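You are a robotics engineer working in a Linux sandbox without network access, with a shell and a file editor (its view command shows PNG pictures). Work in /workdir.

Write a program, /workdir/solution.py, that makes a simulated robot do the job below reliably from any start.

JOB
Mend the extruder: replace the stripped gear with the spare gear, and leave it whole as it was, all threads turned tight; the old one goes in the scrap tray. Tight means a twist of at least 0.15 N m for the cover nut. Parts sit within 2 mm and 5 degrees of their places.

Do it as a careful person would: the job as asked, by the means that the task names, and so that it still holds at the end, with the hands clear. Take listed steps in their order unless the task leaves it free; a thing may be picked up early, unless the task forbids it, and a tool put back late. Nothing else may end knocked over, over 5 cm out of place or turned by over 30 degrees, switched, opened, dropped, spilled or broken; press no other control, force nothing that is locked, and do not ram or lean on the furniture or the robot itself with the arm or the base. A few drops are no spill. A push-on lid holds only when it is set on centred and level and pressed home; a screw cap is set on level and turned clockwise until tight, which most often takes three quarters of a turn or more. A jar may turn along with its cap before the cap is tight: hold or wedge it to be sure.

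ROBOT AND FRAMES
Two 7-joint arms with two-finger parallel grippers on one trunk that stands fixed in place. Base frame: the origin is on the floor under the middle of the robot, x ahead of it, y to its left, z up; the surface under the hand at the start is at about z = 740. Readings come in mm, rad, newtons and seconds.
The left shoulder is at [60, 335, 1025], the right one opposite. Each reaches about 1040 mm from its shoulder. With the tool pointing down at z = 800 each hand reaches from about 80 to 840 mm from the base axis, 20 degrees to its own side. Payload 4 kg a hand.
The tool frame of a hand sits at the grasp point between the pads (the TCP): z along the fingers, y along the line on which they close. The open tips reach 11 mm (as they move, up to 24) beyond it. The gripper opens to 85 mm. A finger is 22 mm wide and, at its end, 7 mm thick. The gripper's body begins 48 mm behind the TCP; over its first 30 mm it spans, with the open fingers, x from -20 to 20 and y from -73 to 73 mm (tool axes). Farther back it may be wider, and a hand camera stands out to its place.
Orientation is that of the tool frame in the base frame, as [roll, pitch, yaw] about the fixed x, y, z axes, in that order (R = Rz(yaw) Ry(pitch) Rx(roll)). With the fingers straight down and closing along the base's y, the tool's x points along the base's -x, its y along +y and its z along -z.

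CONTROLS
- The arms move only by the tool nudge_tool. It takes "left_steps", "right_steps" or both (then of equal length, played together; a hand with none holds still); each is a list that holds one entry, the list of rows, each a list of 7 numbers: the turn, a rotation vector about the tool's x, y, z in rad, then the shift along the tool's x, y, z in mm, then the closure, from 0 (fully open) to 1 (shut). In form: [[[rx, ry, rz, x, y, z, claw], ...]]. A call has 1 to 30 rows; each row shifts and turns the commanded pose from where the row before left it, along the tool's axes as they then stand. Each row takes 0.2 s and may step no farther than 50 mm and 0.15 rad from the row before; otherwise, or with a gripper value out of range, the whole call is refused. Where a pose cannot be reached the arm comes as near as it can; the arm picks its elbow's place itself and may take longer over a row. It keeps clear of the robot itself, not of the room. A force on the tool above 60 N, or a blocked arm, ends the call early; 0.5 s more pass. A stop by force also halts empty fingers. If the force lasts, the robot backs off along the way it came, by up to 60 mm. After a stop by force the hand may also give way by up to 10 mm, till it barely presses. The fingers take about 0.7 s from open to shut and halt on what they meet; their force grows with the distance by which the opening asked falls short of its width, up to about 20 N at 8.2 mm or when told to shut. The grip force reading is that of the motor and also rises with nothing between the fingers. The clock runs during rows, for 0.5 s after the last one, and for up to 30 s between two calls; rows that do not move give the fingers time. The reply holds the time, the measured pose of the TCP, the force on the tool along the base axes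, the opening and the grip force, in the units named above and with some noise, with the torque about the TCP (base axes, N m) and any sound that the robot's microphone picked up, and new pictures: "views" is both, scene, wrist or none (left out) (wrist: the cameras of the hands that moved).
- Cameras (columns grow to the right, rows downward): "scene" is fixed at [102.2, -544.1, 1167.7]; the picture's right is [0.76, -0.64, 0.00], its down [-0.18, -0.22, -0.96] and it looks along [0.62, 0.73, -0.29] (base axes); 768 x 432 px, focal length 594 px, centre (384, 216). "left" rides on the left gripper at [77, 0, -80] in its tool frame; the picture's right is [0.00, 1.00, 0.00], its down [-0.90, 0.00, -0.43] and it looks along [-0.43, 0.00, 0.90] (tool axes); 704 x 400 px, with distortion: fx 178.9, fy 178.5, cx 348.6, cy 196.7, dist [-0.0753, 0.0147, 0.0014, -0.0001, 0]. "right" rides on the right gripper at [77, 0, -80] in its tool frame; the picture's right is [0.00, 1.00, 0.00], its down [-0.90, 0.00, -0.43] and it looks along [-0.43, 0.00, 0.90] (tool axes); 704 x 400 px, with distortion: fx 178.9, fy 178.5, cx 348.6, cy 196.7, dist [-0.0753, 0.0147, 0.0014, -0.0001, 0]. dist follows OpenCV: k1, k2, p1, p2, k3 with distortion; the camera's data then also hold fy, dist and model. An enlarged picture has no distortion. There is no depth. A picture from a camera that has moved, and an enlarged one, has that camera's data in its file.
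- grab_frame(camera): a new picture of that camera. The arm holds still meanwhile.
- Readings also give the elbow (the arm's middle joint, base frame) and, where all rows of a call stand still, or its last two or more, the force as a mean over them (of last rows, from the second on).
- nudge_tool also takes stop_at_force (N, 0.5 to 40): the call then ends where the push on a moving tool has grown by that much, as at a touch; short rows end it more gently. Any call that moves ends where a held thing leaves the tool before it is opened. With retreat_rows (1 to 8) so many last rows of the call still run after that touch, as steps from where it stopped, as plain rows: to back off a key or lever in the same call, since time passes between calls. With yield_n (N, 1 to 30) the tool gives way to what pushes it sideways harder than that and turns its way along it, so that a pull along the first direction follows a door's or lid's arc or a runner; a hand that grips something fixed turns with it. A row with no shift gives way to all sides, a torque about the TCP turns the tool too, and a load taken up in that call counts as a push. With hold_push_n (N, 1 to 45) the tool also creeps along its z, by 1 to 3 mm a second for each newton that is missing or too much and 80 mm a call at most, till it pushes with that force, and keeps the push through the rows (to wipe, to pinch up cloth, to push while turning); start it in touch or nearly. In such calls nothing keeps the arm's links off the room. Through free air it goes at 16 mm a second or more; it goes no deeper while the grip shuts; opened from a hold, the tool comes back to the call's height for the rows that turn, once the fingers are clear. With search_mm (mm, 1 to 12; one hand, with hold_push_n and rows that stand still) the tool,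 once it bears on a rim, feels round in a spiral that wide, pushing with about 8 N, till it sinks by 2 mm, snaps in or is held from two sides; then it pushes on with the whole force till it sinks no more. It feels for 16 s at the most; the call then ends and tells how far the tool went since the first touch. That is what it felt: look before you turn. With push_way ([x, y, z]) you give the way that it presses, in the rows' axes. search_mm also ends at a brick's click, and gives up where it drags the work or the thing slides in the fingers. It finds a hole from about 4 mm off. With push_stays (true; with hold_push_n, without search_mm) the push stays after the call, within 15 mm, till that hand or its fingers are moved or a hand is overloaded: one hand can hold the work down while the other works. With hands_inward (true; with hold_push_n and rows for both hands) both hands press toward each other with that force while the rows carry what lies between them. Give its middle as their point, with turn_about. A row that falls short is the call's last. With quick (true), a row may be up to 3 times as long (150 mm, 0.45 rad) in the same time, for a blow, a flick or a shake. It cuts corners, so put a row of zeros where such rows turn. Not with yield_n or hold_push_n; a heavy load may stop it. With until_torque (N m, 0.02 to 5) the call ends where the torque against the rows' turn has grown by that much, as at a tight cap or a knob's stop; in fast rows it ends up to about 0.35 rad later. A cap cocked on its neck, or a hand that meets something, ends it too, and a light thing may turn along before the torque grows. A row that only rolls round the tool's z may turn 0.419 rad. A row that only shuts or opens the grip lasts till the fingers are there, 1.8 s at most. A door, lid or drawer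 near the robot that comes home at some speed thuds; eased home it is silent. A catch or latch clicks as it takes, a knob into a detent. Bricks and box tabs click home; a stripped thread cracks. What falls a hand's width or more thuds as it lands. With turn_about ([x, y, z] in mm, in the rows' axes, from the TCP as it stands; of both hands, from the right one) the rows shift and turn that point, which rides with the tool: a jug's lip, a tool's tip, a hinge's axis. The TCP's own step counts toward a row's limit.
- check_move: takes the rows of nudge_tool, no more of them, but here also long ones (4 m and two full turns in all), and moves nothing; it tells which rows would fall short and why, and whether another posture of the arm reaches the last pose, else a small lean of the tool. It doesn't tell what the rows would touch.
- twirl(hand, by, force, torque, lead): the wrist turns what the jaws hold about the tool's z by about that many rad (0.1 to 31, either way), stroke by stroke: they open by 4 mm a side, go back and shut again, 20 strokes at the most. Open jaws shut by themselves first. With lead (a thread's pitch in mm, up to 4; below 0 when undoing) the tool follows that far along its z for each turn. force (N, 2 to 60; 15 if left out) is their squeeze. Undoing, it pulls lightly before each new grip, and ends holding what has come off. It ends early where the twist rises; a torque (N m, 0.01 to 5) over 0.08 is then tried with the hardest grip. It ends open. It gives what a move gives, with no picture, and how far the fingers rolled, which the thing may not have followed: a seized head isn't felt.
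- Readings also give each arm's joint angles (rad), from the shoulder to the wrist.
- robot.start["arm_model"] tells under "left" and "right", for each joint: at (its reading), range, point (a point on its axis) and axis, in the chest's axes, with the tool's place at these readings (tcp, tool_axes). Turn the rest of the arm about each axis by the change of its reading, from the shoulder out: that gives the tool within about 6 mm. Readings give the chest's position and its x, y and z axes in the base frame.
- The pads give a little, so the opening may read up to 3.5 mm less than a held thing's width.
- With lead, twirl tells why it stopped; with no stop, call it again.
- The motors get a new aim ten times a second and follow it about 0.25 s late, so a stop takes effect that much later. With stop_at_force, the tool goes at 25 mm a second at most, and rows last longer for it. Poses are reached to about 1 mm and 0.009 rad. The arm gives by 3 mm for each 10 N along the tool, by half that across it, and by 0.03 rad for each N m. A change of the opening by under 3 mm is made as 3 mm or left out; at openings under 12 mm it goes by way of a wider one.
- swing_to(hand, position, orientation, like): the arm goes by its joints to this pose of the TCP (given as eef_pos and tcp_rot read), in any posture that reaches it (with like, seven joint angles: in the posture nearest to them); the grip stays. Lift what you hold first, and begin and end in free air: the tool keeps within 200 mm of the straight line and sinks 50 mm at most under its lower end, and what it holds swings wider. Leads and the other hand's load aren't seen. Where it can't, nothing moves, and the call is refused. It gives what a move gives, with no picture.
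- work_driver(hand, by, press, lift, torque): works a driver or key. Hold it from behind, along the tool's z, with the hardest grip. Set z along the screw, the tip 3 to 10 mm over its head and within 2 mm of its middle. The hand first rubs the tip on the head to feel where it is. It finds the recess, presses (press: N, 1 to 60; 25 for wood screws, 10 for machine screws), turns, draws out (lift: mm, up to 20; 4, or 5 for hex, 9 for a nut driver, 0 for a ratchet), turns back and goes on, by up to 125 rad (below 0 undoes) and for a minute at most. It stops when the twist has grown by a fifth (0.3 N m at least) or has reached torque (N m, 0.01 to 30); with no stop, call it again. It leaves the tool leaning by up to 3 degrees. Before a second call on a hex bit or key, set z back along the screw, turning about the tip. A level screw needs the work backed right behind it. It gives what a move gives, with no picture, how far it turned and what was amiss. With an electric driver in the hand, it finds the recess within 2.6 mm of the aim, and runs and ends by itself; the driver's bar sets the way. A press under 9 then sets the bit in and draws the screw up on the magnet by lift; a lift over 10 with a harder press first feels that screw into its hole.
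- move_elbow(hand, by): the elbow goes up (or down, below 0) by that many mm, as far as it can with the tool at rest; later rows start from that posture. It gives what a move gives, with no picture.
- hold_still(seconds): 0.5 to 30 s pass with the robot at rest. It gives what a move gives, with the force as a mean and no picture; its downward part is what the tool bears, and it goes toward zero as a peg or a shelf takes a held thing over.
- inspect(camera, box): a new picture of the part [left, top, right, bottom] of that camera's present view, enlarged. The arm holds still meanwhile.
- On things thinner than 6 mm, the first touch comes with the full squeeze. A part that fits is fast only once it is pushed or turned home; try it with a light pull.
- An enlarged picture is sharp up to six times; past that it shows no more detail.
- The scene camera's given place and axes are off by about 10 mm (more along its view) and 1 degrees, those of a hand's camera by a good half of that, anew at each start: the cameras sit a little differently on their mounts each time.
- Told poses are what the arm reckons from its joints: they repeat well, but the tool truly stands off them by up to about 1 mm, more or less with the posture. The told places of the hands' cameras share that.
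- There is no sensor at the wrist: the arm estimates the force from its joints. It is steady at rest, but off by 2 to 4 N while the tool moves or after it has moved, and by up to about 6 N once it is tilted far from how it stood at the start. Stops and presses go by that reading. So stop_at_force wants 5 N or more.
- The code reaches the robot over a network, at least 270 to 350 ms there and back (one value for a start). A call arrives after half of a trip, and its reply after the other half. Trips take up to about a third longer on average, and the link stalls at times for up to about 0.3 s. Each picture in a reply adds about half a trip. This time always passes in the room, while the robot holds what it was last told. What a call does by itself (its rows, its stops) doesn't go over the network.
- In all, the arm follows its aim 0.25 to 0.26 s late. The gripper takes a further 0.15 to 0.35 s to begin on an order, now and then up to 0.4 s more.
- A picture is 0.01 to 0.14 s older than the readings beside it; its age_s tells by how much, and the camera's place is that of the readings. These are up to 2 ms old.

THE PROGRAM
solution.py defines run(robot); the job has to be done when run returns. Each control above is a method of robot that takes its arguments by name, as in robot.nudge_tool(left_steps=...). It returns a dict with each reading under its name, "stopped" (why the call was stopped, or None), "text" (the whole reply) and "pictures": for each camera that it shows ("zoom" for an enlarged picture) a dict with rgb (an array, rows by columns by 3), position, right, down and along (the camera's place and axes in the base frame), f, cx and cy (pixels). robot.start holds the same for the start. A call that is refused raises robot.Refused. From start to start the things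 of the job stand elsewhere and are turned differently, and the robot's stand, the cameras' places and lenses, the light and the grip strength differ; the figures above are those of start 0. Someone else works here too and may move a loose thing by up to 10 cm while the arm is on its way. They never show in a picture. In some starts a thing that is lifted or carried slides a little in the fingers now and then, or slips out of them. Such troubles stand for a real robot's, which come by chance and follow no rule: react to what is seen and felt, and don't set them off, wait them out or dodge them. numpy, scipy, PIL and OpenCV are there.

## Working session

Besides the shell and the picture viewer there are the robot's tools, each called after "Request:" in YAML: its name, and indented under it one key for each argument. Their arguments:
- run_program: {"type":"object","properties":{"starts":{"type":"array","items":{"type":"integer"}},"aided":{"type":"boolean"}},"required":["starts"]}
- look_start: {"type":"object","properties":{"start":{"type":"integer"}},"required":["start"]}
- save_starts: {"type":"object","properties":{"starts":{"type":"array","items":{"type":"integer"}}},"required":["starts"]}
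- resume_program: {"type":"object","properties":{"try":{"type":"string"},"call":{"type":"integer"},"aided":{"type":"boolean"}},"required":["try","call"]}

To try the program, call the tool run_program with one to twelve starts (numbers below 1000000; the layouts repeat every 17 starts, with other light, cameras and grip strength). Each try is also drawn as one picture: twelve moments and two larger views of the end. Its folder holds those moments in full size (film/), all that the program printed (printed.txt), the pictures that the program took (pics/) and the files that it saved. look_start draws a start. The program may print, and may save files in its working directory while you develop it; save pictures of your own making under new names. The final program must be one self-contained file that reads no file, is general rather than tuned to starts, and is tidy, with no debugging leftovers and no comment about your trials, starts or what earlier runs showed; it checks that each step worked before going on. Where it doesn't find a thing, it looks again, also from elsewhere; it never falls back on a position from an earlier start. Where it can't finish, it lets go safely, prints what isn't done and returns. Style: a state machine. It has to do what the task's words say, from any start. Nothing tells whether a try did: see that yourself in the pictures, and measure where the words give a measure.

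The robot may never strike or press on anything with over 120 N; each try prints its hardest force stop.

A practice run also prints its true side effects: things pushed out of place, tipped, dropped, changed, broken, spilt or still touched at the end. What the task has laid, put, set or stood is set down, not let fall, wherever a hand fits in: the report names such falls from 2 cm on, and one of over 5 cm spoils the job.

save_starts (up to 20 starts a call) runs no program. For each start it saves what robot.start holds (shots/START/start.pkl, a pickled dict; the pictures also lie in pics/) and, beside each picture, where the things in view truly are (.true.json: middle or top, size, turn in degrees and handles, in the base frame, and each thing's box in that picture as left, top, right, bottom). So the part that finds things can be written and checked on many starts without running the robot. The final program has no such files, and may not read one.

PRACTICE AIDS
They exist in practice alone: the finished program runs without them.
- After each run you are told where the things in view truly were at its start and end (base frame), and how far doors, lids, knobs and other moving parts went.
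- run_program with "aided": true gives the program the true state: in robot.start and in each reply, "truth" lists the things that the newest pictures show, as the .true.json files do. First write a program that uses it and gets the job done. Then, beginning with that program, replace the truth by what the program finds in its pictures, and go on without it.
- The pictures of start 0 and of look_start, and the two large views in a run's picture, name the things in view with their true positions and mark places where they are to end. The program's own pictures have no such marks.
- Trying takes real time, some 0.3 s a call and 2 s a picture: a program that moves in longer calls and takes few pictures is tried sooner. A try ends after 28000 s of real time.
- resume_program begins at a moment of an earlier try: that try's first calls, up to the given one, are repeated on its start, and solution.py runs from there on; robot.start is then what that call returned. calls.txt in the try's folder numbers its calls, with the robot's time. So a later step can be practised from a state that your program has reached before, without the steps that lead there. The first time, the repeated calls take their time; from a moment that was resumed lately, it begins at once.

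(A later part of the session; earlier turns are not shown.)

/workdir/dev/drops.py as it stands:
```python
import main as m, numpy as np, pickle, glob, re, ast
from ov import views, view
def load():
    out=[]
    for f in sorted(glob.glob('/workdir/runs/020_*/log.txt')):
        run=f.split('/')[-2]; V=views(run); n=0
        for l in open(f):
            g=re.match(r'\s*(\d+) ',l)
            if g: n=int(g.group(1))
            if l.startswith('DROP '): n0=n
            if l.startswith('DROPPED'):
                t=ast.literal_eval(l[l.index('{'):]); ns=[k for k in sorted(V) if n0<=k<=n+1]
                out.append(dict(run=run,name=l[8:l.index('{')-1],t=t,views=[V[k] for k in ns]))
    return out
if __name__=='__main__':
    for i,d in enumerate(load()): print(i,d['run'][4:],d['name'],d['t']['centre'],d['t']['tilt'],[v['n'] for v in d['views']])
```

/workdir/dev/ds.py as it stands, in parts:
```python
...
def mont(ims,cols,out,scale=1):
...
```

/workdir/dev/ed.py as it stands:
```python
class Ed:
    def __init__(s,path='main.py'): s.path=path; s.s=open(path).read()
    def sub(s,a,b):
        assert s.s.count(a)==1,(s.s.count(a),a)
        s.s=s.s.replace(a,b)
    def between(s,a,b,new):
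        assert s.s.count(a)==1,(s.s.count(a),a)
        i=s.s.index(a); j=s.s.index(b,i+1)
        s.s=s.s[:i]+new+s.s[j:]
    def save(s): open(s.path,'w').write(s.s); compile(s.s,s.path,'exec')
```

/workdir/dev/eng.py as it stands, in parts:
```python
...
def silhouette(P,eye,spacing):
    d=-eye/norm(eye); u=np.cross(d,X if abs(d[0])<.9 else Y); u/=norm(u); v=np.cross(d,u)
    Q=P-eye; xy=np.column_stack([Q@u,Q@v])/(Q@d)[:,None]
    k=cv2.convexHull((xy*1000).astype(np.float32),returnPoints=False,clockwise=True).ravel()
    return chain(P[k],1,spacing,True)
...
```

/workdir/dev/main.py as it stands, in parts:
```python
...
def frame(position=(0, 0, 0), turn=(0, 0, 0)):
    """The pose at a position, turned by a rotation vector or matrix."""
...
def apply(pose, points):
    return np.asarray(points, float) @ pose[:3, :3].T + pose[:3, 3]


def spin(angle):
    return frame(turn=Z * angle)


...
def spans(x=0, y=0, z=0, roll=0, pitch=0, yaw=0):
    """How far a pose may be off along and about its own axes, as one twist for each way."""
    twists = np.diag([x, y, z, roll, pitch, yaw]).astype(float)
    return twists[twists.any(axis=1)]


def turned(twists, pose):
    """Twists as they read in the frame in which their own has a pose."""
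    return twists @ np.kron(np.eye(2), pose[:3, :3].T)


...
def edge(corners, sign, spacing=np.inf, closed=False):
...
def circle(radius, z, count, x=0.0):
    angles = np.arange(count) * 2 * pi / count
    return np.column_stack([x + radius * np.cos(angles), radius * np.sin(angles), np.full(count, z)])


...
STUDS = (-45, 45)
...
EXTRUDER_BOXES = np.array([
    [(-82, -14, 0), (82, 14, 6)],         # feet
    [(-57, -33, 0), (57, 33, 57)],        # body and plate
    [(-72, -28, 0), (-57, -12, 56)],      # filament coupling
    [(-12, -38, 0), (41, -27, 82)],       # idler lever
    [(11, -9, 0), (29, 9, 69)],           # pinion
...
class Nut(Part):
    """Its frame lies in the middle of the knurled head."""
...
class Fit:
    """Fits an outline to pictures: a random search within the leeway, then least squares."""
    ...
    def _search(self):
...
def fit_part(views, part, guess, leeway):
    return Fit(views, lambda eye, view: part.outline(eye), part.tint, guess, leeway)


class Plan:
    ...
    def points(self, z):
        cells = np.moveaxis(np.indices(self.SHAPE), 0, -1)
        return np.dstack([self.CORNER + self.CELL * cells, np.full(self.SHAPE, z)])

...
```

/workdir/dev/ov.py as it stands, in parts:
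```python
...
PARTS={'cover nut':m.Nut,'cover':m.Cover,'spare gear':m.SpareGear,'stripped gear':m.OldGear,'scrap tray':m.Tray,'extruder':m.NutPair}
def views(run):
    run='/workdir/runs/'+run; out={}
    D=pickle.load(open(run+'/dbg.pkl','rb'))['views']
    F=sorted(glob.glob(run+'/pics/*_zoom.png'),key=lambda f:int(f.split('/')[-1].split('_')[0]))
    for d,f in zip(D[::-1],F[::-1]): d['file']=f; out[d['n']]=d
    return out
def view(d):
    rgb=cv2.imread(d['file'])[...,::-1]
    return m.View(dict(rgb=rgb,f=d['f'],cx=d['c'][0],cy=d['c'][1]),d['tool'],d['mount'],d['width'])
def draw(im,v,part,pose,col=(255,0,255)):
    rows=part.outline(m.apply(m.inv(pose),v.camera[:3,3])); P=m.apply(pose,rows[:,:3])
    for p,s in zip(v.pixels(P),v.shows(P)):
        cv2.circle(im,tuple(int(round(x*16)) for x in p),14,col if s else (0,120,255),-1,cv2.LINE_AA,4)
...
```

View /workdir/dev/m.png

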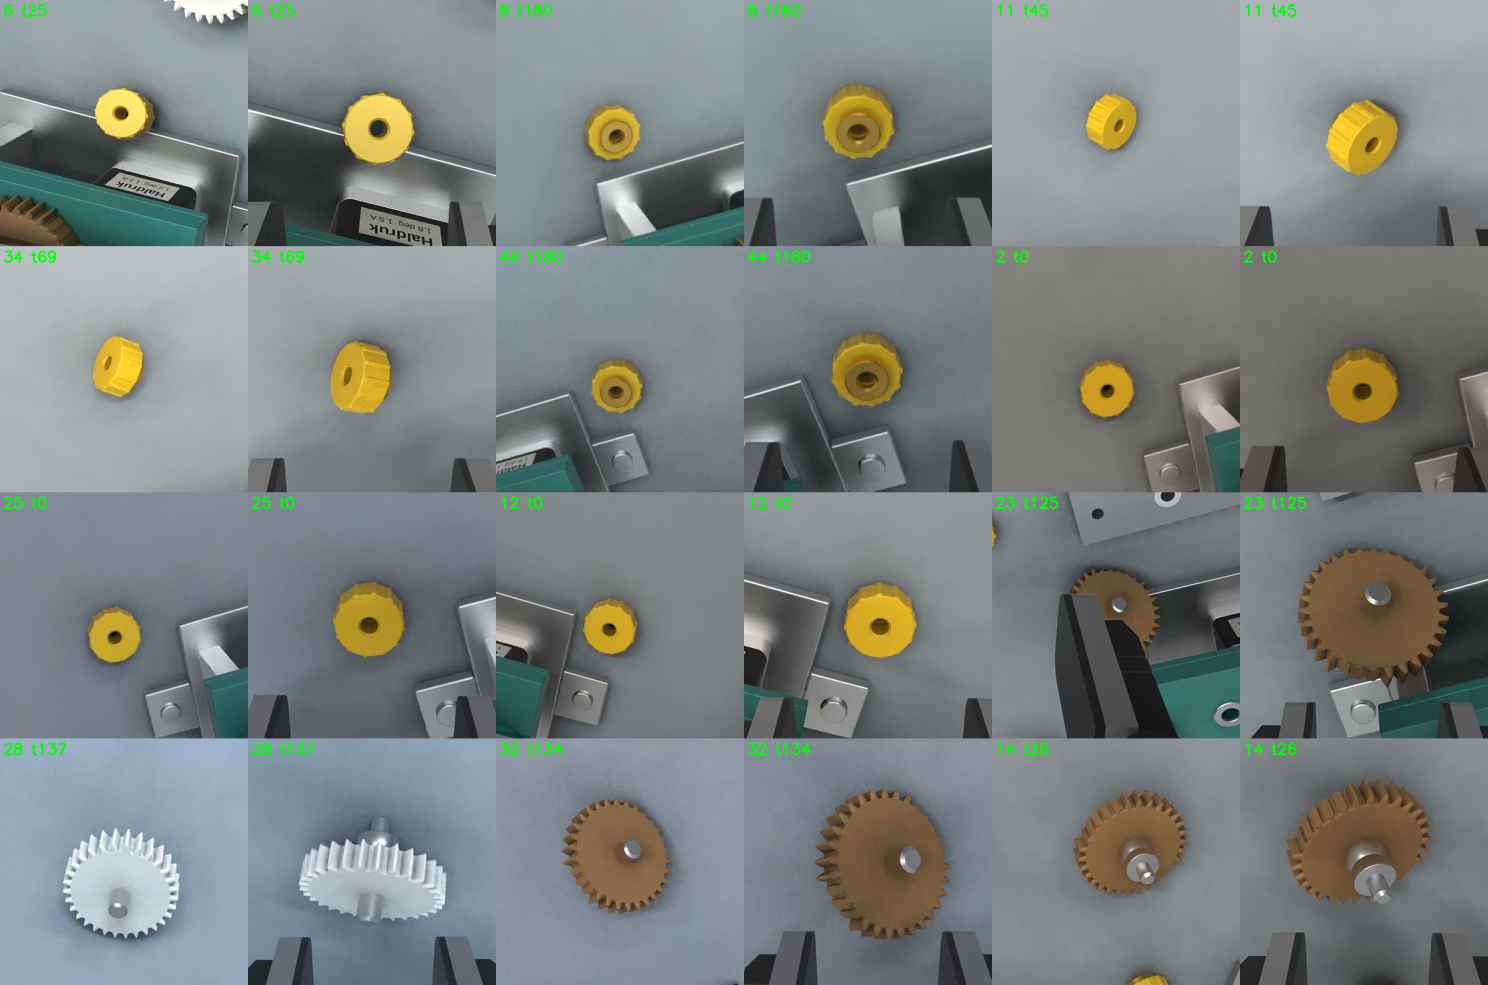

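```bash
cd /workdir/dev; cp main.py main_v1.py; cat > p3.py <<'E'
from ed import Ed
e=Ed()
e.between('def fingertip(width):','    """How far the fingers','''def silhouette(points, eye, spacing):
    """The outline of a convex body."""
    ahead = (points.mean(0) - eye) / norm(points.mean(0) - eye)
    rays = (points - eye) @ aligned(ahead)[:3, :3]
    hull = cv2.convexHull(np.float32(1000 * rays[:, :2] / rays[:, 2:]), None, True, False)
    return edge(points[hull.ravel()], 1, spacing, closed=True)


def fingertip(width):
''')
e.sub('''def raised(pose, height):''','''def aligned(axis, position=(0, 0, 0)):
    """A pose whose z lies along an axis."""
    return frame(position, Rotation.align_vectors([axis], [Z])[0].as_matrix())


def raised(pose, height):''')
e.between('''    @staticmethod
    def outline(eye, x=0.0):''','''    @staticmethod
    def likeness(red, green, blue, bare):
        return (np.minimum(0.9''','''    drum = np.vstack([circle(11.17, z, 48) for z in (4.55, -4.55)])
    body = np.vstack([drum, circle(7, -9.5, 24)])
    waist = 0.0

    @classmethod
    def outline(cls, eye):
        rows = [silhouette(cls.body, eye, 1.3)]
        if eye[2] > 0.2 * norm(eye):
            rows.append(edge(circle(3, 4.5, 16), -1, closed=True))
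        elif eye[2] < -0.2 * norm(eye):
            rows += [edge(circle(7, -9.5, 24), 0, closed=True), edge(circle(3, -9.5, 12), 0, closed=True)]
        return np.vstack(rows)

''')
e.between('''    @staticmethod
    @lru_cache(None)
    def _outline():''','class SpareGear','''    drum = np.vstack([circle(22.7, z, 36) for z in (-1.25, -10)])
    body = np.vstack([drum, circle(2.5, 19, 6), circle(3, -19, 6)])
    waist = -5.6

    @staticmethod
    @lru_cache(None)
    def face(upper):
        flanks = np.array([[(21.1, -1.6, 0), (23.65, -0.6, 0)], [(23.65, 0.6, 0), (21.1, 1.6, 0)]])
        flanks[..., 2] = -1.25 if upper else -10
        rows = [edge(apply(spin(k * pi / 15), flank), 1 if upper else -1, 0.8) for k in range(30) for flank in flanks]
        rings = ((6.9, 11.6, 40), (2.25, 20, 16)) if upper else ((3.2, -19.5, 32),)
        return np.vstack([*rows, *(edge(circle(*ring), 0, closed=True) for ring in rings)])

    def outline(self, eye):
        return self.face(eye[2] > self.waist)


''')
e.sub('''        return np.vstack([Nut.outline(eye, x) for x in STUDS])''','''        return np.vstack([silhouette(Nut.drum + X * x, eye, 1.3) for x in STUDS])''')
e.sub('''class Plan:''','''def sight_spans(view, pose, across, along):
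    """A leeway across and along the line of sight."""
    sight = pose[:3, 3] - view.camera[:3, 3]
    return turned(spans(across, across, along), inv(pose) @ aligned(sight / norm(sight)))


def fit_anyhow(view, part, point):
    """Fits a round part that may lie in any attitude, at a point or nearer to the camera."""
    sight = (view.camera[:3, 3] - point) / norm(view.camera[:3, 3] - point)
    fits = []
    for slant, count in ((0, 1), (0.45, 5), (0.9, 9), (1.35, 11)):
        for heading in np.arange(count) * 2 * pi / count:
            guess = aligned(sight, point + 40 * sight) @ spin(heading) @ frame(turn=Y * slant) @ frame(-Z * part.waist)
            leeway = np.vstack([sight_spans(view, guess, 10, 60), spans(roll=0.3, pitch=0.3)])
            fits.append(Fit([view], lambda eye, view: silhouette(part.drum, eye, 3), part.tint, guess, leeway, 2))
    rough = []
    for fit in sorted(fits, key=lambda fit: -fit.score):
        if len(rough) < 3 and all(abs(fit.pose[:3, 2] @ pose[:3, 2]) < 0.97 for pose in rough):
            rough.append(fit.pose)
    fits = []
    for pose in rough:
        for guess in (pose, pose @ frame(2 * Z * part.waist, X * pi)):
            leeway = np.vstack([sight_spans(view, guess, 1.5, 12), spans(roll=0.15, pitch=0.15, yaw=part.fit_yaw)])
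            fits.append(fit_part([view], part, guess, leeway))
    return fits


class Plan:''')
e.sub('guess, leeway, search=True):','guess, leeway, search=1):')
e.sub('''        if search:
            self._search()''','''        if search:
            self._search(search)''')
e.sub('def _search(self):','def _search(self, coarseness):')
e.sub('for blur in (4, 2.5, 1.5):','for blur in np.array([4, 2.5, 1.5]) * coarseness:')
e.sub('''            self.amounts = best[0]
''','''            self.amounts, self.score = best[0], scores.max() / len(rows[some])
''')
e.sub('''        self.quality = 0.0
        if search''','''        self.quality = self.score = 0.0
        if search''')
e.save()
E
python3 p3.py; cat > t6.py <<'E'
import main as m, numpy as np, time, sys, cv2
from main import *
from drops import load
from ov import view, draw, PARTS
from ds import mont
D=load(); ims=[]
sel=[int(a) for a in sys.argv[2:]] or range(1,len(D))
ks=[int(c) for c in sys.argv[1]]
for i in sel:
    d=D[i]
    if d['name']=='cover': continue
    part=PARTS[d['name']](d['name']); out=''
    for k in ks:
        dv=d['views'][k]; v=view(dv); v.screens.append((dv['site'],EXTRUDER_BOXES)) if d['t']['centre'][2]<800 else 0
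        ts=[t for t in dv['truth'] if t['name']==d['name'] and 'centre' in t]
        if not ts: continue
        t=min(ts,key=lambda t:norm(np.array(t['centre'])-d['t']['centre'])); c=np.array(t['centre'])
        eye=v.camera[:3,3]; p=c+np.random.default_rng(i).uniform(-5,5,3); p=eye+(p-eye)*(dv['site'][2,3]+part.stand-eye[2])/(p[2]-eye[2])
        t0=time.process_time(); F=fit_anyhow(v,part,p); dt=time.process_time()-t0
        F.sort(key=lambda f:-f.quality); f=F[0]; P=f.pose
        tl=np.degrees(np.arccos(P[2,2])); err=apply(P,Z*(-2.5 if 'nut' in d['name'] else 0))-c
        alt=max([g.quality for g in F if g.pose[:3,2]@P[:3,2]<.95]+[0])
        out+=' | q%.2f/%.2f tilt%4.0f e%5.1f z%5.1f%s'%(f.quality,alt,tl,norm(err),err[2],'*' if abs(tl-t['tilt'])>12 or norm(err)>8 else ' ')
        im=np.ascontiguousarray(v.rgb.astype(np.uint8)); draw(im,v,part,P); ims.append(im[:,152:552].copy())
    print('%2d %-5s %3d'%(i,d['name'][:5],d['t']['tilt']),out,'%.1fs'%dt,flush=True)
if len(ims)<=24: mont(ims,6,'m.png',.62)
E
python3 t6.py 012
```

```text
 1 spare   0  | q0.91/0.90 tilt  13 e  3.6 z  3.1* | q0.90/0.78 tilt   1 e  0.7 z -0.1  | q0.85/0.45 tilt 180 e 11.0 z-11.0* 1.4s
 2 cover   0  | q0.96/0.94 tilt   3 e 12.6 z-12.3* | q0.87/0.77 tilt   2 e  2.6 z -2.6  | q0.79/0.55 tilt   1 e  1.6 z -1.1  1.1s
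 3 cover   0  | q0.97/0.80 tilt   6 e  6.2 z -4.0  | q0.87/0.65 tilt   1 e  2.1 z -1.2  | q0.80/0.56 tilt   1 e  0.6 z -0.0  1.1s
 4 spare  23  | q0.94/0.91 tilt 156 e 10.2 z -9.3* | q0.91/0.89 tilt  23 e  1.3 z  0.1  | q0.86/0.85 tilt 156 e 10.8 z -9.8* 1.4s
 5 cover   0  | q0.98/0.81 tilt   2 e  3.7 z -3.0  | q0.86/0.68 tilt   0 e  0.4 z -0.2  | q0.79/0.59 tilt   2 e  0.4 z -0.1  1.1s
 6 cover  25  | q0.96/0.95 tilt  20 e 21.8 z-17.8* | q0.86/0.51 tilt  27 e 24.8 z-20.1* | q0.81/0.56 tilt  24 e  1.7 z -1.4  1.1s
 7 spare  23  | q0.85/0.83 tilt  25 e  0.7 z -0.5  | q0.92/0.85 tilt  24 e  1.3 z -1.3  | q0.85/0.43 tilt 157 e 11.8 z-11.2* 1.4s
 8 cover 180  | q0.89/0.88 tilt  11 e 15.6 z-15.1* | q0.71/0.69 tilt  24 e 21.2 z-19.7* | q0.76/0.65 tilt 177 e  1.6 z  1.5  1.2s
 9 cover 180  | q0.96/0.88 tilt  12 e  3.0 z -3.0* | q0.77/0.74 tilt  11 e  8.0 z -8.0* | q0.74/0.67 tilt 177 e  0.6 z  0.5  1.2s
11 cover  45  | q0.87/0.87 tilt  16 e  8.4 z -7.9* | q0.76/0.60 tilt  44 e  2.9 z -2.8  | q0.72/0.52 tilt  44 e  1.9 z -1.6  1.2s
12 cover   0  | q0.98/0.78 tilt  16 e  2.3 z -2.1* | q0.86/0.74 tilt   1 e  2.2 z -2.1  | q0.80/0.48 tilt   1 e  1.3 z -1.2  1.2s
14 strip  26  | q0.48/0.43 tilt 156 e  9.3 z -2.7* | q0.77/0.73 tilt  26 e  1.1 z  0.7  | q0.68/0.68 tilt 154 e 11.0 z -9.3* 1.4s
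15 spare  23  | q0.88/0.85 tilt  23 e  2.3 z  1.7  | q0.88/0.82 tilt  24 e  1.2 z -0.3  | q0.88/0.82 tilt  23 e  1.0 z -0.3  1.4s
16 cover   0  | q0.94/0.83 tilt  28 e 10.2 z -9.2* | q0.86/0.82 tilt   1 e  1.8 z -1.7  | q0.80/0.55 tilt   0 e  0.5 z  0.0  1.2s
17 cover 180  | q0.86/0.85 tilt  42 e 12.7 z-11.5* | q0.71/0.69 tilt  24 e 21.7 z-20.0* | q0.74/0.64 tilt 177 e  1.3 z  0.8  1.2s
19 spare   0  | q0.91/0.87 tilt   6 e  5.3 z  5.1  | q0.89/0.85 tilt   1 e  0.8 z  0.5  | q0.90/0.89 tilt   0 e  1.0 z  0.6  1.3s
20 cover 180  | q0.97/0.96 tilt   9 e 13.9 z-13.7* | q0.77/0.70 tilt  12 e  9.2 z -8.8* | q0.74/0.70 tilt 177 e  0.6 z  0.4  1.2s
21 cover 180  | q0.96/0.93 tilt  12 e  3.8 z -3.5* | q0.75/0.71 tilt  16 e 11.5 z-11.0* | q0.62/0.57 tilt  10 e  2.9 z -2.8* 1.2s
23 strip 125  | q0.67/0.66 tilt  51 e 17.6 z 13.4* | q0.61/0.60 tilt 157 e 10.1 z  3.3* | q0.66/0.60 tilt 125 e  1.0 z -0.2  1.3s
24 spare  23  | q0.90/0.90 tilt 154 e 12.3 z-11.0* | q0.85/0.84 tilt 159 e 13.0 z-11.7* | q0.85/0.78 tilt  23 e  0.6 z -0.2  1.5s
25 cover   0  | q0.96/0.94 tilt   4 e 14.7 z-14.3* | q0.87/0.77 tilt   2 e  3.0 z -3.0  | q0.82/0.51 tilt   1 e  1.6 z -0.8  1.3s
26 cover 180  | q0.94/0.90 tilt  16 e  9.8 z -9.2* | q0.75/0.72 tilt 176 e  1.6 z  0.4  | q0.77/0.71 tilt 177 e  1.5 z -0.3  1.3s
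28 spare 137  | q0.73/0.65 tilt 149 e  7.2 z  6.8  | q0.79/0.69 tilt 137 e  2.7 z  1.9  | q0.78/0.61 tilt 138 e  2.8 z  2.3  1.3s
29 cover   0  | q0.99/0.82 tilt   1 e  2.0 z -1.8  | q0.87/0.65 tilt   1 e  0.7 z  0.4  | q0.77/0.60 tilt   2 e  0.5 z -0.1  1.2s
30 cover 180  | q0.97/0.91 tilt  12 e  9.2 z -9.1* | q0.75/0.75 tilt 176 e  0.7 z  0.6  | q0.69/0.62 tilt 177 e  1.8 z  1.8  1.2s
32 strip 134  | q0.64/0.55 tilt 133 e 11.5 z 11.1* | q0.72/0.65 tilt 134 e  0.2 z  0.2  | q0.71/0.63 tilt 134 e  0.9 z  0.5  1.5s
33 spare  23  | q0.67/0.65 tilt  24 e  4.7 z  3.6  | q0.85/0.80 tilt  24 e  1.0 z -0.6  | q0.87/0.84 tilt  23 e  1.2 z  1.2  1.4s
34 cover  69  | q0.94/0.75 tilt  65 e 11.9 z-11.7* | q0.75/0.60 tilt  68 e  2.6 z  2.3  | q0.64/0.48 tilt  67 e  2.7 z -2.4  1.2s
35 cover 180  | q0.96/0.96 tilt   9 e  3.7 z -3.4* | q0.72/0.71 tilt  10 e  5.7 z -5.4* | q0.74/0.63 tilt 177 e  1.2 z  1.1  1.2s
37 strip 137  | q0.67/0.56 tilt 136 e 19.2 z 19.1* | q0.65/0.59 tilt 137 e  2.6 z  2.3  | q0.56/0.46 tilt 137 e  3.7 z  3.2  1.4s
38 spare  23  | q0.65/0.46 tilt 157 e 10.7 z -9.8* | q0.48/0.44 tilt 159 e 12.1 z-12.1* | q0.81/0.80 tilt 157 e 10.7 z -9.8* 1.4s
39 cover   0  | q0.97/0.93 tilt  15 e  3.4 z -3.1* | q0.86/0.81 tilt   1 e  2.9 z -2.9  | q0.80/0.64 tilt   1 e  2.1 z -2.0  1.2s
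40 cover   0  | q0.96/0.77 tilt  13 e  3.2 z -2.9* | q0.81/0.55 tilt  14 e  6.7 z -6.2* | q0.77/0.64 tilt   2 e  0.3 z  0.0  1.3s
42 spare  23  | q0.87/0.86 tilt 136 e  7.1 z -4.6* | q0.81/0.51 tilt 157 e 13.0 z-12.2* | q0.46/0.38 tilt 160 e 16.4 z-15.4* 1.5s
43 cover 180  | q0.95/0.86 tilt  10 e  2.4 z -2.2* | q0.72/0.68 tilt  13 e  9.4 z -9.1* | q0.76/0.66 tilt 178 e  1.4 z  1.4  1.2s
44 cover 180  | q0.89/0.88 tilt  11 e 13.5 z-12.7* | q0.78/0.72 tilt 178 e  2.8 z  2.8  | q0.75/0.65 tilt 178 e  1.3 z  1.3  1.2s
```

```bash
cd /workdir/dev; cat > p4.py <<'E'
from ed import Ed
e=Ed()
e.between('def fit_anyhow(view, part, point):','class Plan:','''def fit_drum(views, part, point, across, along):
    """Fits the wide part of a nut or gear, however it lies; the leeway is that of the first view."""
    sight = views[0].camera[:3, 3] - point
    fits = []
    for slant, count in ((0, 1), (0.45, 5), (0.9, 9), (1.35, 11)):
        for heading in np.arange(count) * 2 * pi / count:
            guess = aligned(sight, point) @ spin(heading) @ frame(turn=Y * slant) @ frame(-Z * part.waist)
            leeway = np.vstack([sight_spans(views[0], guess, across, along), spans(roll=0.3, pitch=0.3)])
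            fits.append(Fit(views, lambda eye, view: silhouette(part.drum, eye, 3), part.tint, guess, leeway, 2))
    return max(fits, key=lambda fit: fit.score)


class Plan:''')
e.sub('''            self.amounts, self.score = best[0], scores.max() / len(rows[some])
''','''            self.amounts, self.score = best[0], scores.max() / len(self.views)
''')
e.sub('scores += (steps / (1 + abs(steps))).sum(1)','scores += (steps / (1 + abs(steps))).mean(1)')
e.save()
E
python3 p4.py; cat > t6.py <<'E'
import main as m, numpy as np, time, sys, cv2
from main import *
from drops import load
from ov import view, draw, PARTS
from ds import mont
D=load(); ims=[]
sel=[int(a) for a in sys.argv[1:]] or range(1,len(D))
for i in sel:
    d=D[i]
    if d['name']=='cover': continue
    part=PARTS[d['name']](d['name']); out=''; V=[]; C=[]
    for dv in d['views']:
        v=view(dv); v.screens.append((dv['site'],EXTRUDER_BOXES)) if d['t']['centre'][2]<800 else 0
        ts=[t for t in dv['truth'] if t['name']==d['name'] and 'centre' in t] or [d['t']]
        t=min(ts,key=lambda t:norm(np.array(t['centre'])-d['t']['centre'])); C.append(np.array(t['centre'])); V.append(v)
    def show(P,c):
        tl=np.degrees(np.arccos(P[2,2])); err=apply(P,Z*(-2.5 if 'nut' in d['name'] else 0))-c
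        return 'tilt%4.0f e%5.1f z%5.1f%s'%(tl,norm(err),err[2],'*' if abs(tl-t['tilt'])>8 or norm(err)>3 else ' ')
    t0=time.process_time()
    eye=V[0].camera[:3,3]; p=C[0]+np.random.default_rng(i).uniform(-5,5,3); tz=dv['site'][2,3]; p=eye+(p-eye)*(tz+part.stand+35-eye[2])/(p[2]-eye[2])
    f=fit_drum(V[:1],part,p,10,60); p=apply(f.pose,Z*part.waist); out+='far s%.2f q%.2f e%4.1f'%(f.score,f.quality,norm(p-C[0]))
    f=fit_drum(V,part,p,4,30); out+=' | s%.2f q%.2f'%(f.score,f.quality)
    R=[]
    for g in (f.pose,f.pose@frame(2*Z*part.waist,X*pi)):
        F=[fit_part([v],part,g,np.vstack([sight_spans(v,g,4 if part.fit_yaw else 1.5,2),spans(roll=.06,pitch=.06,yaw=part.fit_yaw)])) for v in V[1:]]
        R.append((np.mean([x.quality for x in F]),F[-1].pose,F))
    R.sort(key=lambda r:-r[0]); bot=lambda P:apply(P,part.body)[:,2].min()-tz
    out+=' | q%.2f/%.2f '%(R[0][0],R[1][0])+show(R[0][1],C[-1])+' bottom %.1f/%.1f'%(bot(R[0][1]),bot(R[1][1]))
    for v,x in zip(V[1:],R[0][2]): im=np.ascontiguousarray(v.rgb.astype(np.uint8)); draw(im,v,part,x.pose); ims.append(im[:,152:552].copy())
    print('%2d %-5s %3d'%(i,d['name'][:5],d['t']['tilt']),out,'%.1fs'%(time.process_time()-t0),flush=True)
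if len(ims)<=24: mont(ims,4,'m.png',.9)
E
python3 t6.py
```

```text
Traceback (most recent call last):
  File "/workdir/dev/p4.py", line 20, in <module>
    e.save()
    ~~~~~~^^
  File "/workdir/dev/ed.py", line 10, in save
    def save(s): open(s.path,'w').write(s.s); compile(s.s,s.path,'exec')
                                              ~~~~~~~^^^^^^^^^^^^^^^^^^^
  File "main.py", line 498
    class Plan:class Plan:
               ^^^^^
SyntaxError: invalid syntax
Traceback (most recent call last):
  File "/workdir/dev/t6.py", line 1, in <module>
    import main as m, numpy as np, time, sys, cv2
  File "/workdir/dev/main.py", line 498
    class Plan:class Plan:
               ^^^^^
SyntaxError: invalid syntax
```

```bash
cd /workdir/dev; sed -i 's/class Plan:class Plan:/class Plan:/' main.py; sed -i 's/^    return frame(position, Rotation.align_vectors(\[axis\], \[Z\])/    return frame(position, Rotation.align_vectors([axis \/ norm(axis)], [Z])/' main.py; python3 t6.py
```

```text
 1 spare   0 far s0.92 q0.96 e 9.0 | s0.86 q0.45 | q0.63/0.60 tilt 171 e 11.1 z-11.1* bottom -11.8/-3.5 3.4s
 2 cover   0 far s0.96 q0.99 e 1.1 | s0.95 q0.79 | q0.64/0.55 tilt  10 e  1.3 z  1.1* bottom 0.1/4.3 3.7s
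 3 cover   0 far s0.94 q0.99 e 4.6 | s0.95 q0.83 | q0.82/0.52 tilt   1 e  0.6 z -0.3  bottom 94.1/98.9 3.5s
 4 spare  23 far s0.93 q0.86 e22.5 | s0.86 q0.41 | q0.61/0.60 tilt  25 e  0.5 z  0.3  bottom 0.2/-9.1 3.2s
 5 cover   0 far s0.96 q0.96 e 4.4 | s0.96 q0.83 | q0.82/0.56 tilt   1 e  0.8 z -0.5  bottom 94.1/98.7 3.6s
 6 cover  25 far s0.95 q0.99 e18.1 | s0.94 q0.72 | q0.83/0.55 tilt  25 e  1.3 z -1.1  bottom -1.1/2.0 3.6s
 7 spare  23 far s0.91 q0.94 e14.9 | s0.86 q0.51 | q0.26/0.19 tilt 122 e 13.3 z -9.8* bottom -9.1/-9.3 3.2s
 8 cover 180 far s0.94 q1.00 e 0.6 | s0.94 q0.78 | q0.76/0.69 tilt 177 e  1.3 z  1.1  bottom 0.5/-4.6 3.4s
 9 cover 180 far s0.95 q0.98 e 9.4 | s0.95 q0.81 | q0.72/0.70 tilt 177 e  0.7 z  0.5  bottom -0.2/-5.2 3.4s
11 cover  45 far s0.96 q0.98 e20.4 | s0.95 q0.85 | q0.74/0.48 tilt  44 e  1.0 z -0.7  bottom -0.6/-0.1 3.4s
12 cover   0 far s0.96 q0.99 e 3.4 | s0.95 q0.81 | q0.83/0.51 tilt   2 e  1.2 z -1.0  bottom -1.2/3.6 3.5s
14 strip  26 far s0.87 q0.91 e 6.4 | s0.82 q0.55 | q0.57/0.41 tilt  28 e  6.6 z  6.0* bottom 4.7/-1.0 3.1s
15 spare  23 far s0.91 q0.86 e 9.2 | s0.83 q0.46 | q0.38/0.31 tilt 125 e 10.6 z -8.7* bottom -7.6/-7.7 3.1s
16 cover   0 far s0.96 q0.98 e11.8 | s0.95 q0.85 | q0.83/0.53 tilt   0 e  0.5 z  0.2  bottom -0.1/4.7 3.5s
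17 cover 180 far s0.95 q0.98 e 9.8 | s0.94 q0.78 | q0.78/0.68 tilt 177 e  1.2 z  0.7  bottom -0.1/-5.1 3.4s
19 spare   0 far s0.92 q0.92 e12.9 | s0.85 q0.50 | q0.38/0.35 tilt 161 e 11.8 z-11.4* bottom -11.3/-4.8 3.1s
20 cover 180 far s0.94 q1.00 e 1.0 | s0.94 q0.80 | q0.72/0.67 tilt 177 e  0.6 z  0.3  bottom -0.4/-5.5 3.5s
21 cover 180 far s0.95 q1.00 e 0.9 | s0.94 q0.78 | q0.70/0.69 tilt 176 e  0.4 z  0.2  bottom -0.8/-6.0 3.5s
23 strip 125 far s0.87 q0.97 e23.9 | s0.84 q0.53 | q0.54/0.40 tilt 119 e  5.5 z  5.3* bottom 3.0/2.4 2.5s
24 spare  23 far s0.92 q0.98 e18.1 | s0.87 q0.49 | q0.64/0.61 tilt 145 e 13.9 z-11.8* bottom -10.0/-4.6 3.0s
25 cover   0 far s0.96 q0.99 e13.0 | s0.95 q0.79 | q0.80/0.54 tilt   2 e  1.6 z -1.2  bottom -0.7/4.1 3.6s
26 cover 180 far s0.95 q0.97 e10.0 | s0.95 q0.84 | q0.74/0.68 tilt 177 e  1.7 z  0.8  bottom 0.9/-4.1 3.5s
28 spare 137 far s0.86 q0.91 e11.1 | s0.82 q0.53 | q0.79/0.66 tilt 138 e  3.1 z  2.6* bottom 2.8/4.0 3.2s
29 cover   0 far s0.95 q0.96 e 7.0 | s0.95 q0.86 | q0.82/0.57 tilt   2 e  0.7 z  0.4  bottom 94.2/99.1 3.5s
30 cover 180 far s0.95 q1.00 e 0.7 | s0.94 q0.83 | q0.73/0.67 tilt 177 e  2.7 z  2.6  bottom 1.1/-3.6 3.5s
32 strip 134 far s0.89 q0.93 e 7.2 | s0.84 q0.51 | q0.68/0.60 tilt 134 e  2.7 z  2.6  bottom 1.1/-0.0 3.1s
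33 spare  23 far s0.86 q0.52 e26.0 | s0.81 q0.51 | q0.42/0.36 tilt 149 e  5.5 z -2.2* bottom -1.8/5.1 3.1s
34 cover  69 far s0.95 q0.99 e 8.6 | s0.95 q0.85 | q0.69/0.44 tilt  68 e  0.7 z  0.6  bottom -0.4/-0.0 3.5s
35 cover 180 far s0.95 q0.99 e 1.2 | s0.95 q0.75 | q0.74/0.66 tilt 177 e  1.1 z  1.1  bottom -0.4/-5.5 3.4s
37 strip 137 far s0.88 q0.92 e 5.9 | s0.82 q0.51 | q0.60/0.51 tilt 137 e  4.0 z  3.6* bottom 2.5/2.9 3.1s
38 spare  23 far s0.83 q0.78 e 3.4 | s0.72 q0.38 | q0.37/0.30 tilt 150 e 12.4 z-10.3* bottom -9.9/-4.7 3.1s
39 cover   0 far s0.96 q1.00 e 0.9 | s0.95 q0.83 | q0.81/0.54 tilt   2 e  1.6 z -1.5  bottom -0.7/4.2 3.6s
40 cover   0 far s0.96 q0.98 e11.4 | s0.95 q0.79 | q0.76/0.52 tilt   4 e  0.3 z -0.1  bottom -0.6/4.0 3.7s
42 spare  23 far s0.91 q0.91 e12.8 | s0.85 q0.44 | q0.25/0.21 tilt 123 e  4.7 z -2.6* bottom -2.1/-2.2 3.2s
43 cover 180 far s0.94 q0.97 e 9.7 | s0.94 q0.77 | q0.71/0.63 tilt 177 e  2.5 z  2.5  bottom 1.6/-3.5 3.7s
44 cover 180 far s0.94 q0.98 e11.8 | s0.94 q0.79 | q0.76/0.67 tilt 178 e  1.0 z  0.9  bottom 0.1/-5.0 3.6s
```

```bash
cd /workdir/dev; cat > p4.py <<'E'
from ed import Ed
e=Ed()
e.between('def sight_spans(view, pose, across, along):','class Plan:','''def fit_freely(view, part, guess, across, along, tilt):
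    """Fits a part with a leeway across and along the line of sight, and in its tilt."""
    sight = aligned(guess[:3, 3] - view.camera[:3, 3])
    leeway = [turned(spans(across, across, along), inv(guess) @ sight), spans(0, 0, 0, tilt, tilt, part.fit_yaw)]
    return fit_part([view], part, guess, np.vstack(leeway))


def fit_anyhow(view, part, point, depth):
    """The likeliest ways in which a nut or gear may lie near the line of sight to a point."""
    sight = aligned(view.camera[:3, 3] - point, point)
    drums, fits = [], []
    for slant, count in ((0, 1), (0.45, 5), (0.9, 9), (1.35, 11)):
        for heading in np.arange(count) * 2 * pi / count:
            guess = sight @ spin(heading) @ frame(turn=Y * slant) @ frame(-Z * part.waist)
            leeway = np.vstack([turned(spans(11, 11, depth), inv(guess) @ sight), spans(roll=0.3, pitch=0.3)])
            drums.append(Fit([view], lambda eye, _: silhouette(part.drum, eye, 3), part.tint, guess, leeway, 2))
    for drum in sorted(drums, key=lambda fit: -fit.score):
        if len(fits) < 6 and all(abs(drum.pose[:3, 2] @ fit.guess[:3, 2]) < 0.97 for fit in fits):
            for guess in (drum.pose, drum.pose @ frame(2 * Z * part.waist, X * pi)):
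                fits.append(fit_freely(view, part, guess, 1.5, 12, 0.15))
    return fits


''')
e.save()
E
python3 p4.py; cat > t6.py <<'E'
import main as m, numpy as np, time, sys, cv2
from main import *
from drops import load
from ov import view, draw, PARTS
from ds import mont
D=load(); ims=[]
sel=[int(a) for a in sys.argv[1:]] or range(1,len(D))
for i in sel:
    d=D[i]
    if d['name']=='cover': continue
    part=PARTS[d['name']](d['name']); out=''; V=[]; C=[]
    for dv in d['views']:
        v=view(dv); v.screens.append((dv['site'],EXTRUDER_BOXES)) if d['t']['centre'][2]<800 else 0
        ts=[t for t in dv['truth'] if t['name']==d['name'] and 'centre' in t] or [d['t']]
        t=min(ts,key=lambda t:norm(np.array(t['centre'])-d['t']['centre'])); C.append(np.array(t['centre'])); V.append(v)
    def show(P,c):
        tl=np.degrees(np.arccos(P[2,2])); err=apply(P,Z*(-2.5 if 'nut' in d['name'] else 0))-c
        return 'tilt%4.0f e%5.1f z%5.1f%s'%(tl,norm(err),err[2],'*' if abs(tl-t['tilt'])>6 or norm(err)>3 else ' ')
    t0=time.process_time()
    eye=V[0].camera[:3,3]; p=C[0]+np.random.default_rng(i).uniform(-5,5,3); tz=dv['site'][2,3]; p=eye+(p-eye)*(tz+part.stand+35-eye[2])/(p[2]-eye[2])
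    f=max(fit_anyhow(V[0],part,p,60),key=lambda f:f.quality); p=apply(f.pose,Z*part.waist); out+='far q%.2f e%4.1f'%(f.quality,norm(p-C[0]))
    R=[]; bot=lambda P:apply(P,part.body)[:,2].min()-tz
    for a,b in ((1,2),(2,1)):
        for f in fit_anyhow(V[a],part,p,25):
            g=fit_freely(V[b],part,f.pose,5,4,.07); F={a:f,b:g}
            pen=0.03*max(0,-1.5-bot(g.pose))
            R.append(((f.quality+g.quality)/2-pen,g.pose,[F[1],F[2]],b))
    R.sort(key=lambda r:-r[0]); P=R[0][1]; alt=max([r[0] for r in R if r[1][:3,2]@P[:3,2]<.95]+[0])
    out+=' | q%.2f/%.2f '%(R[0][0],alt)+show(P,C[R[0][3]])+' bottom %.1f'%bot(P)
    for v,x in zip(V[1:],R[0][2]): im=np.ascontiguousarray(v.rgb.astype(np.uint8)); draw(im,v,part,x.pose); ims.append(im[:,152:552].copy())
    print('%2d %-5s %3d'%(i,d['name'][:5],d['t']['tilt']),out,'%.1fs'%(time.process_time()-t0),flush=True)
if len(ims)<=24: mont(ims,4,'m.png',.9)
E
python3 t6.py
```

```text
 1 spare   0 far q0.91 e 2.4 | q0.91/0.56 tilt   0 e  0.8 z  0.5  bottom -0.1 5.6s
 2 cover   0 far q0.97 e 1.0 | q0.84/0.53 tilt   1 e  1.3 z -0.8  bottom -0.8 4.1s
 3 cover   0 far q0.81 e 5.1 | q0.83/0.57 tilt   1 e  1.3 z -0.7  bottom 93.8 4.1s
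 4 spare  23 far q0.94 e 4.5 | q0.88/0.63 tilt  24 e  1.4 z  0.3  bottom 0.4 5.5s
 5 cover   0 far q0.98 e 2.1 | q0.83/0.58 tilt   0 e  0.3 z  0.3  bottom 94.9 4.0s
 6 cover  25 far q0.97 e 9.8 | q0.81/0.55 tilt  24 e  2.1 z -1.7  bottom -1.6 3.8s
 7 spare  23 far q0.85 e 6.0 | q0.92/0.59 tilt  24 e  0.8 z -0.4  bottom 0.3 5.2s
 8 cover 180 far q0.89 e 7.8 | q0.76/0.58 tilt 178 e  0.5 z  0.2  bottom -0.3 4.0s
 9 cover 180 far q0.95 e 8.2 | q0.75/0.58 tilt 177 e  1.0 z  0.9  bottom 0.2 4.1s
11 cover  45 far q0.89 e20.8 | q0.74/0.48 tilt  44 e  1.8 z -1.5  bottom -1.4 4.0s
12 cover   0 far q0.98 e 0.5 | q0.83/0.52 tilt   1 e  1.4 z -1.2  bottom -1.3 3.9s
14 strip  26 far q0.48 e 7.1 | q0.73/0.46 tilt  26 e  1.0 z  0.6  bottom -0.3 5.1s
15 spare  23 far q0.87 e 4.5 | q0.88/0.56 tilt  24 e  1.2 z -0.5  bottom 0.1 5.2s
16 cover   0 far q0.94 e11.4 | q0.83/0.53 tilt   0 e  1.2 z -1.1  bottom -1.3 4.0s
17 cover 180 far q0.85 e11.8 | q0.79/0.59 tilt 178 e  2.1 z  2.0  bottom 1.4 4.0s
19 spare   0 far q0.91 e 1.5 | q0.78/0.58 tilt   0 e  1.0 z  0.5  bottom 0.3 5.1s
20 cover 180 far q0.98 e 1.1 | q0.73/0.55 tilt 175 e  1.1 z  0.6  bottom -0.7 3.9s
21 cover 180 far q0.97 e 1.3 | q0.69/0.56 tilt 177 e  0.4 z  0.3  bottom -0.5 3.9s
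23 strip 125 far q0.56 e12.5 | q0.70/0.55 tilt 125 e  1.0 z -0.2  bottom -1.2 3.6s
24 spare  23 far q0.92 e 8.8 | q0.85/0.56 tilt  23 e  0.6 z -0.3  bottom 0.0 4.8s
25 cover   0 far q0.98 e 1.4 | q0.84/0.55 tilt   0 e  2.1 z -1.8  bottom -1.1 4.0s
26 cover 180 far q0.97 e 2.0 | q0.76/0.56 tilt 176 e  1.6 z -0.2  bottom -0.2 4.0s
28 spare 137 far q0.74 e11.3 | q0.79/0.66 tilt 137 e  2.5 z  1.6  bottom 1.9 4.9s
29 cover   0 far q0.99 e 1.4 | q0.83/0.58 tilt   0 e  1.0 z  0.8  bottom 94.9 3.9s
30 cover 180 far q0.97 e 0.6 | q0.72/0.57 tilt 177 e  1.1 z  1.0  bottom -0.6 3.9s
32 strip 134 far q0.65 e16.7 | q0.71/0.61 tilt 134 e  0.1 z -0.0  bottom -1.4 5.3s
33 spare  23 far q0.70 e 7.2 | q0.86/0.58 tilt  23 e  1.0 z  0.4  bottom -0.2 5.2s
34 cover  69 far q0.74 e26.5 | q0.70/0.49 tilt  68 e  0.8 z -0.6  bottom -1.6 3.9s
35 cover 180 far q0.96 e11.0 | q0.73/0.54 tilt 177 e  1.4 z  1.4  bottom -0.1 3.9s
37 strip 137 far q0.60 e14.7 | q0.61/0.53 tilt 137 e  2.4 z  2.1  bottom 1.1 5.0s
38 spare  23 far q0.66 e 9.8 | q0.81/0.57 tilt  23 e  1.0 z  0.9  bottom 0.4 5.0s
39 cover   0 far q0.97 e 1.3 | q0.84/0.56 tilt   1 e  1.3 z -0.9  bottom 0.1 3.8s
40 cover   0 far q0.96 e 6.8 | q0.73/0.54 tilt  10 e  0.6 z  0.5* bottom -0.7 4.0s
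42 spare  23 far q0.87 e 1.7 | q0.89/0.59 tilt  24 e  0.8 z -0.5  bottom -0.0 5.0s
43 cover 180 far q0.94 e 5.4 | q0.71/0.49 tilt 177 e  0.7 z  0.3  bottom -0.7 3.9s
44 cover 180 far q0.90 e 7.7 | q0.76/0.57 tilt 178 e  1.4 z  1.3  bottom 0.5 4.0s
```

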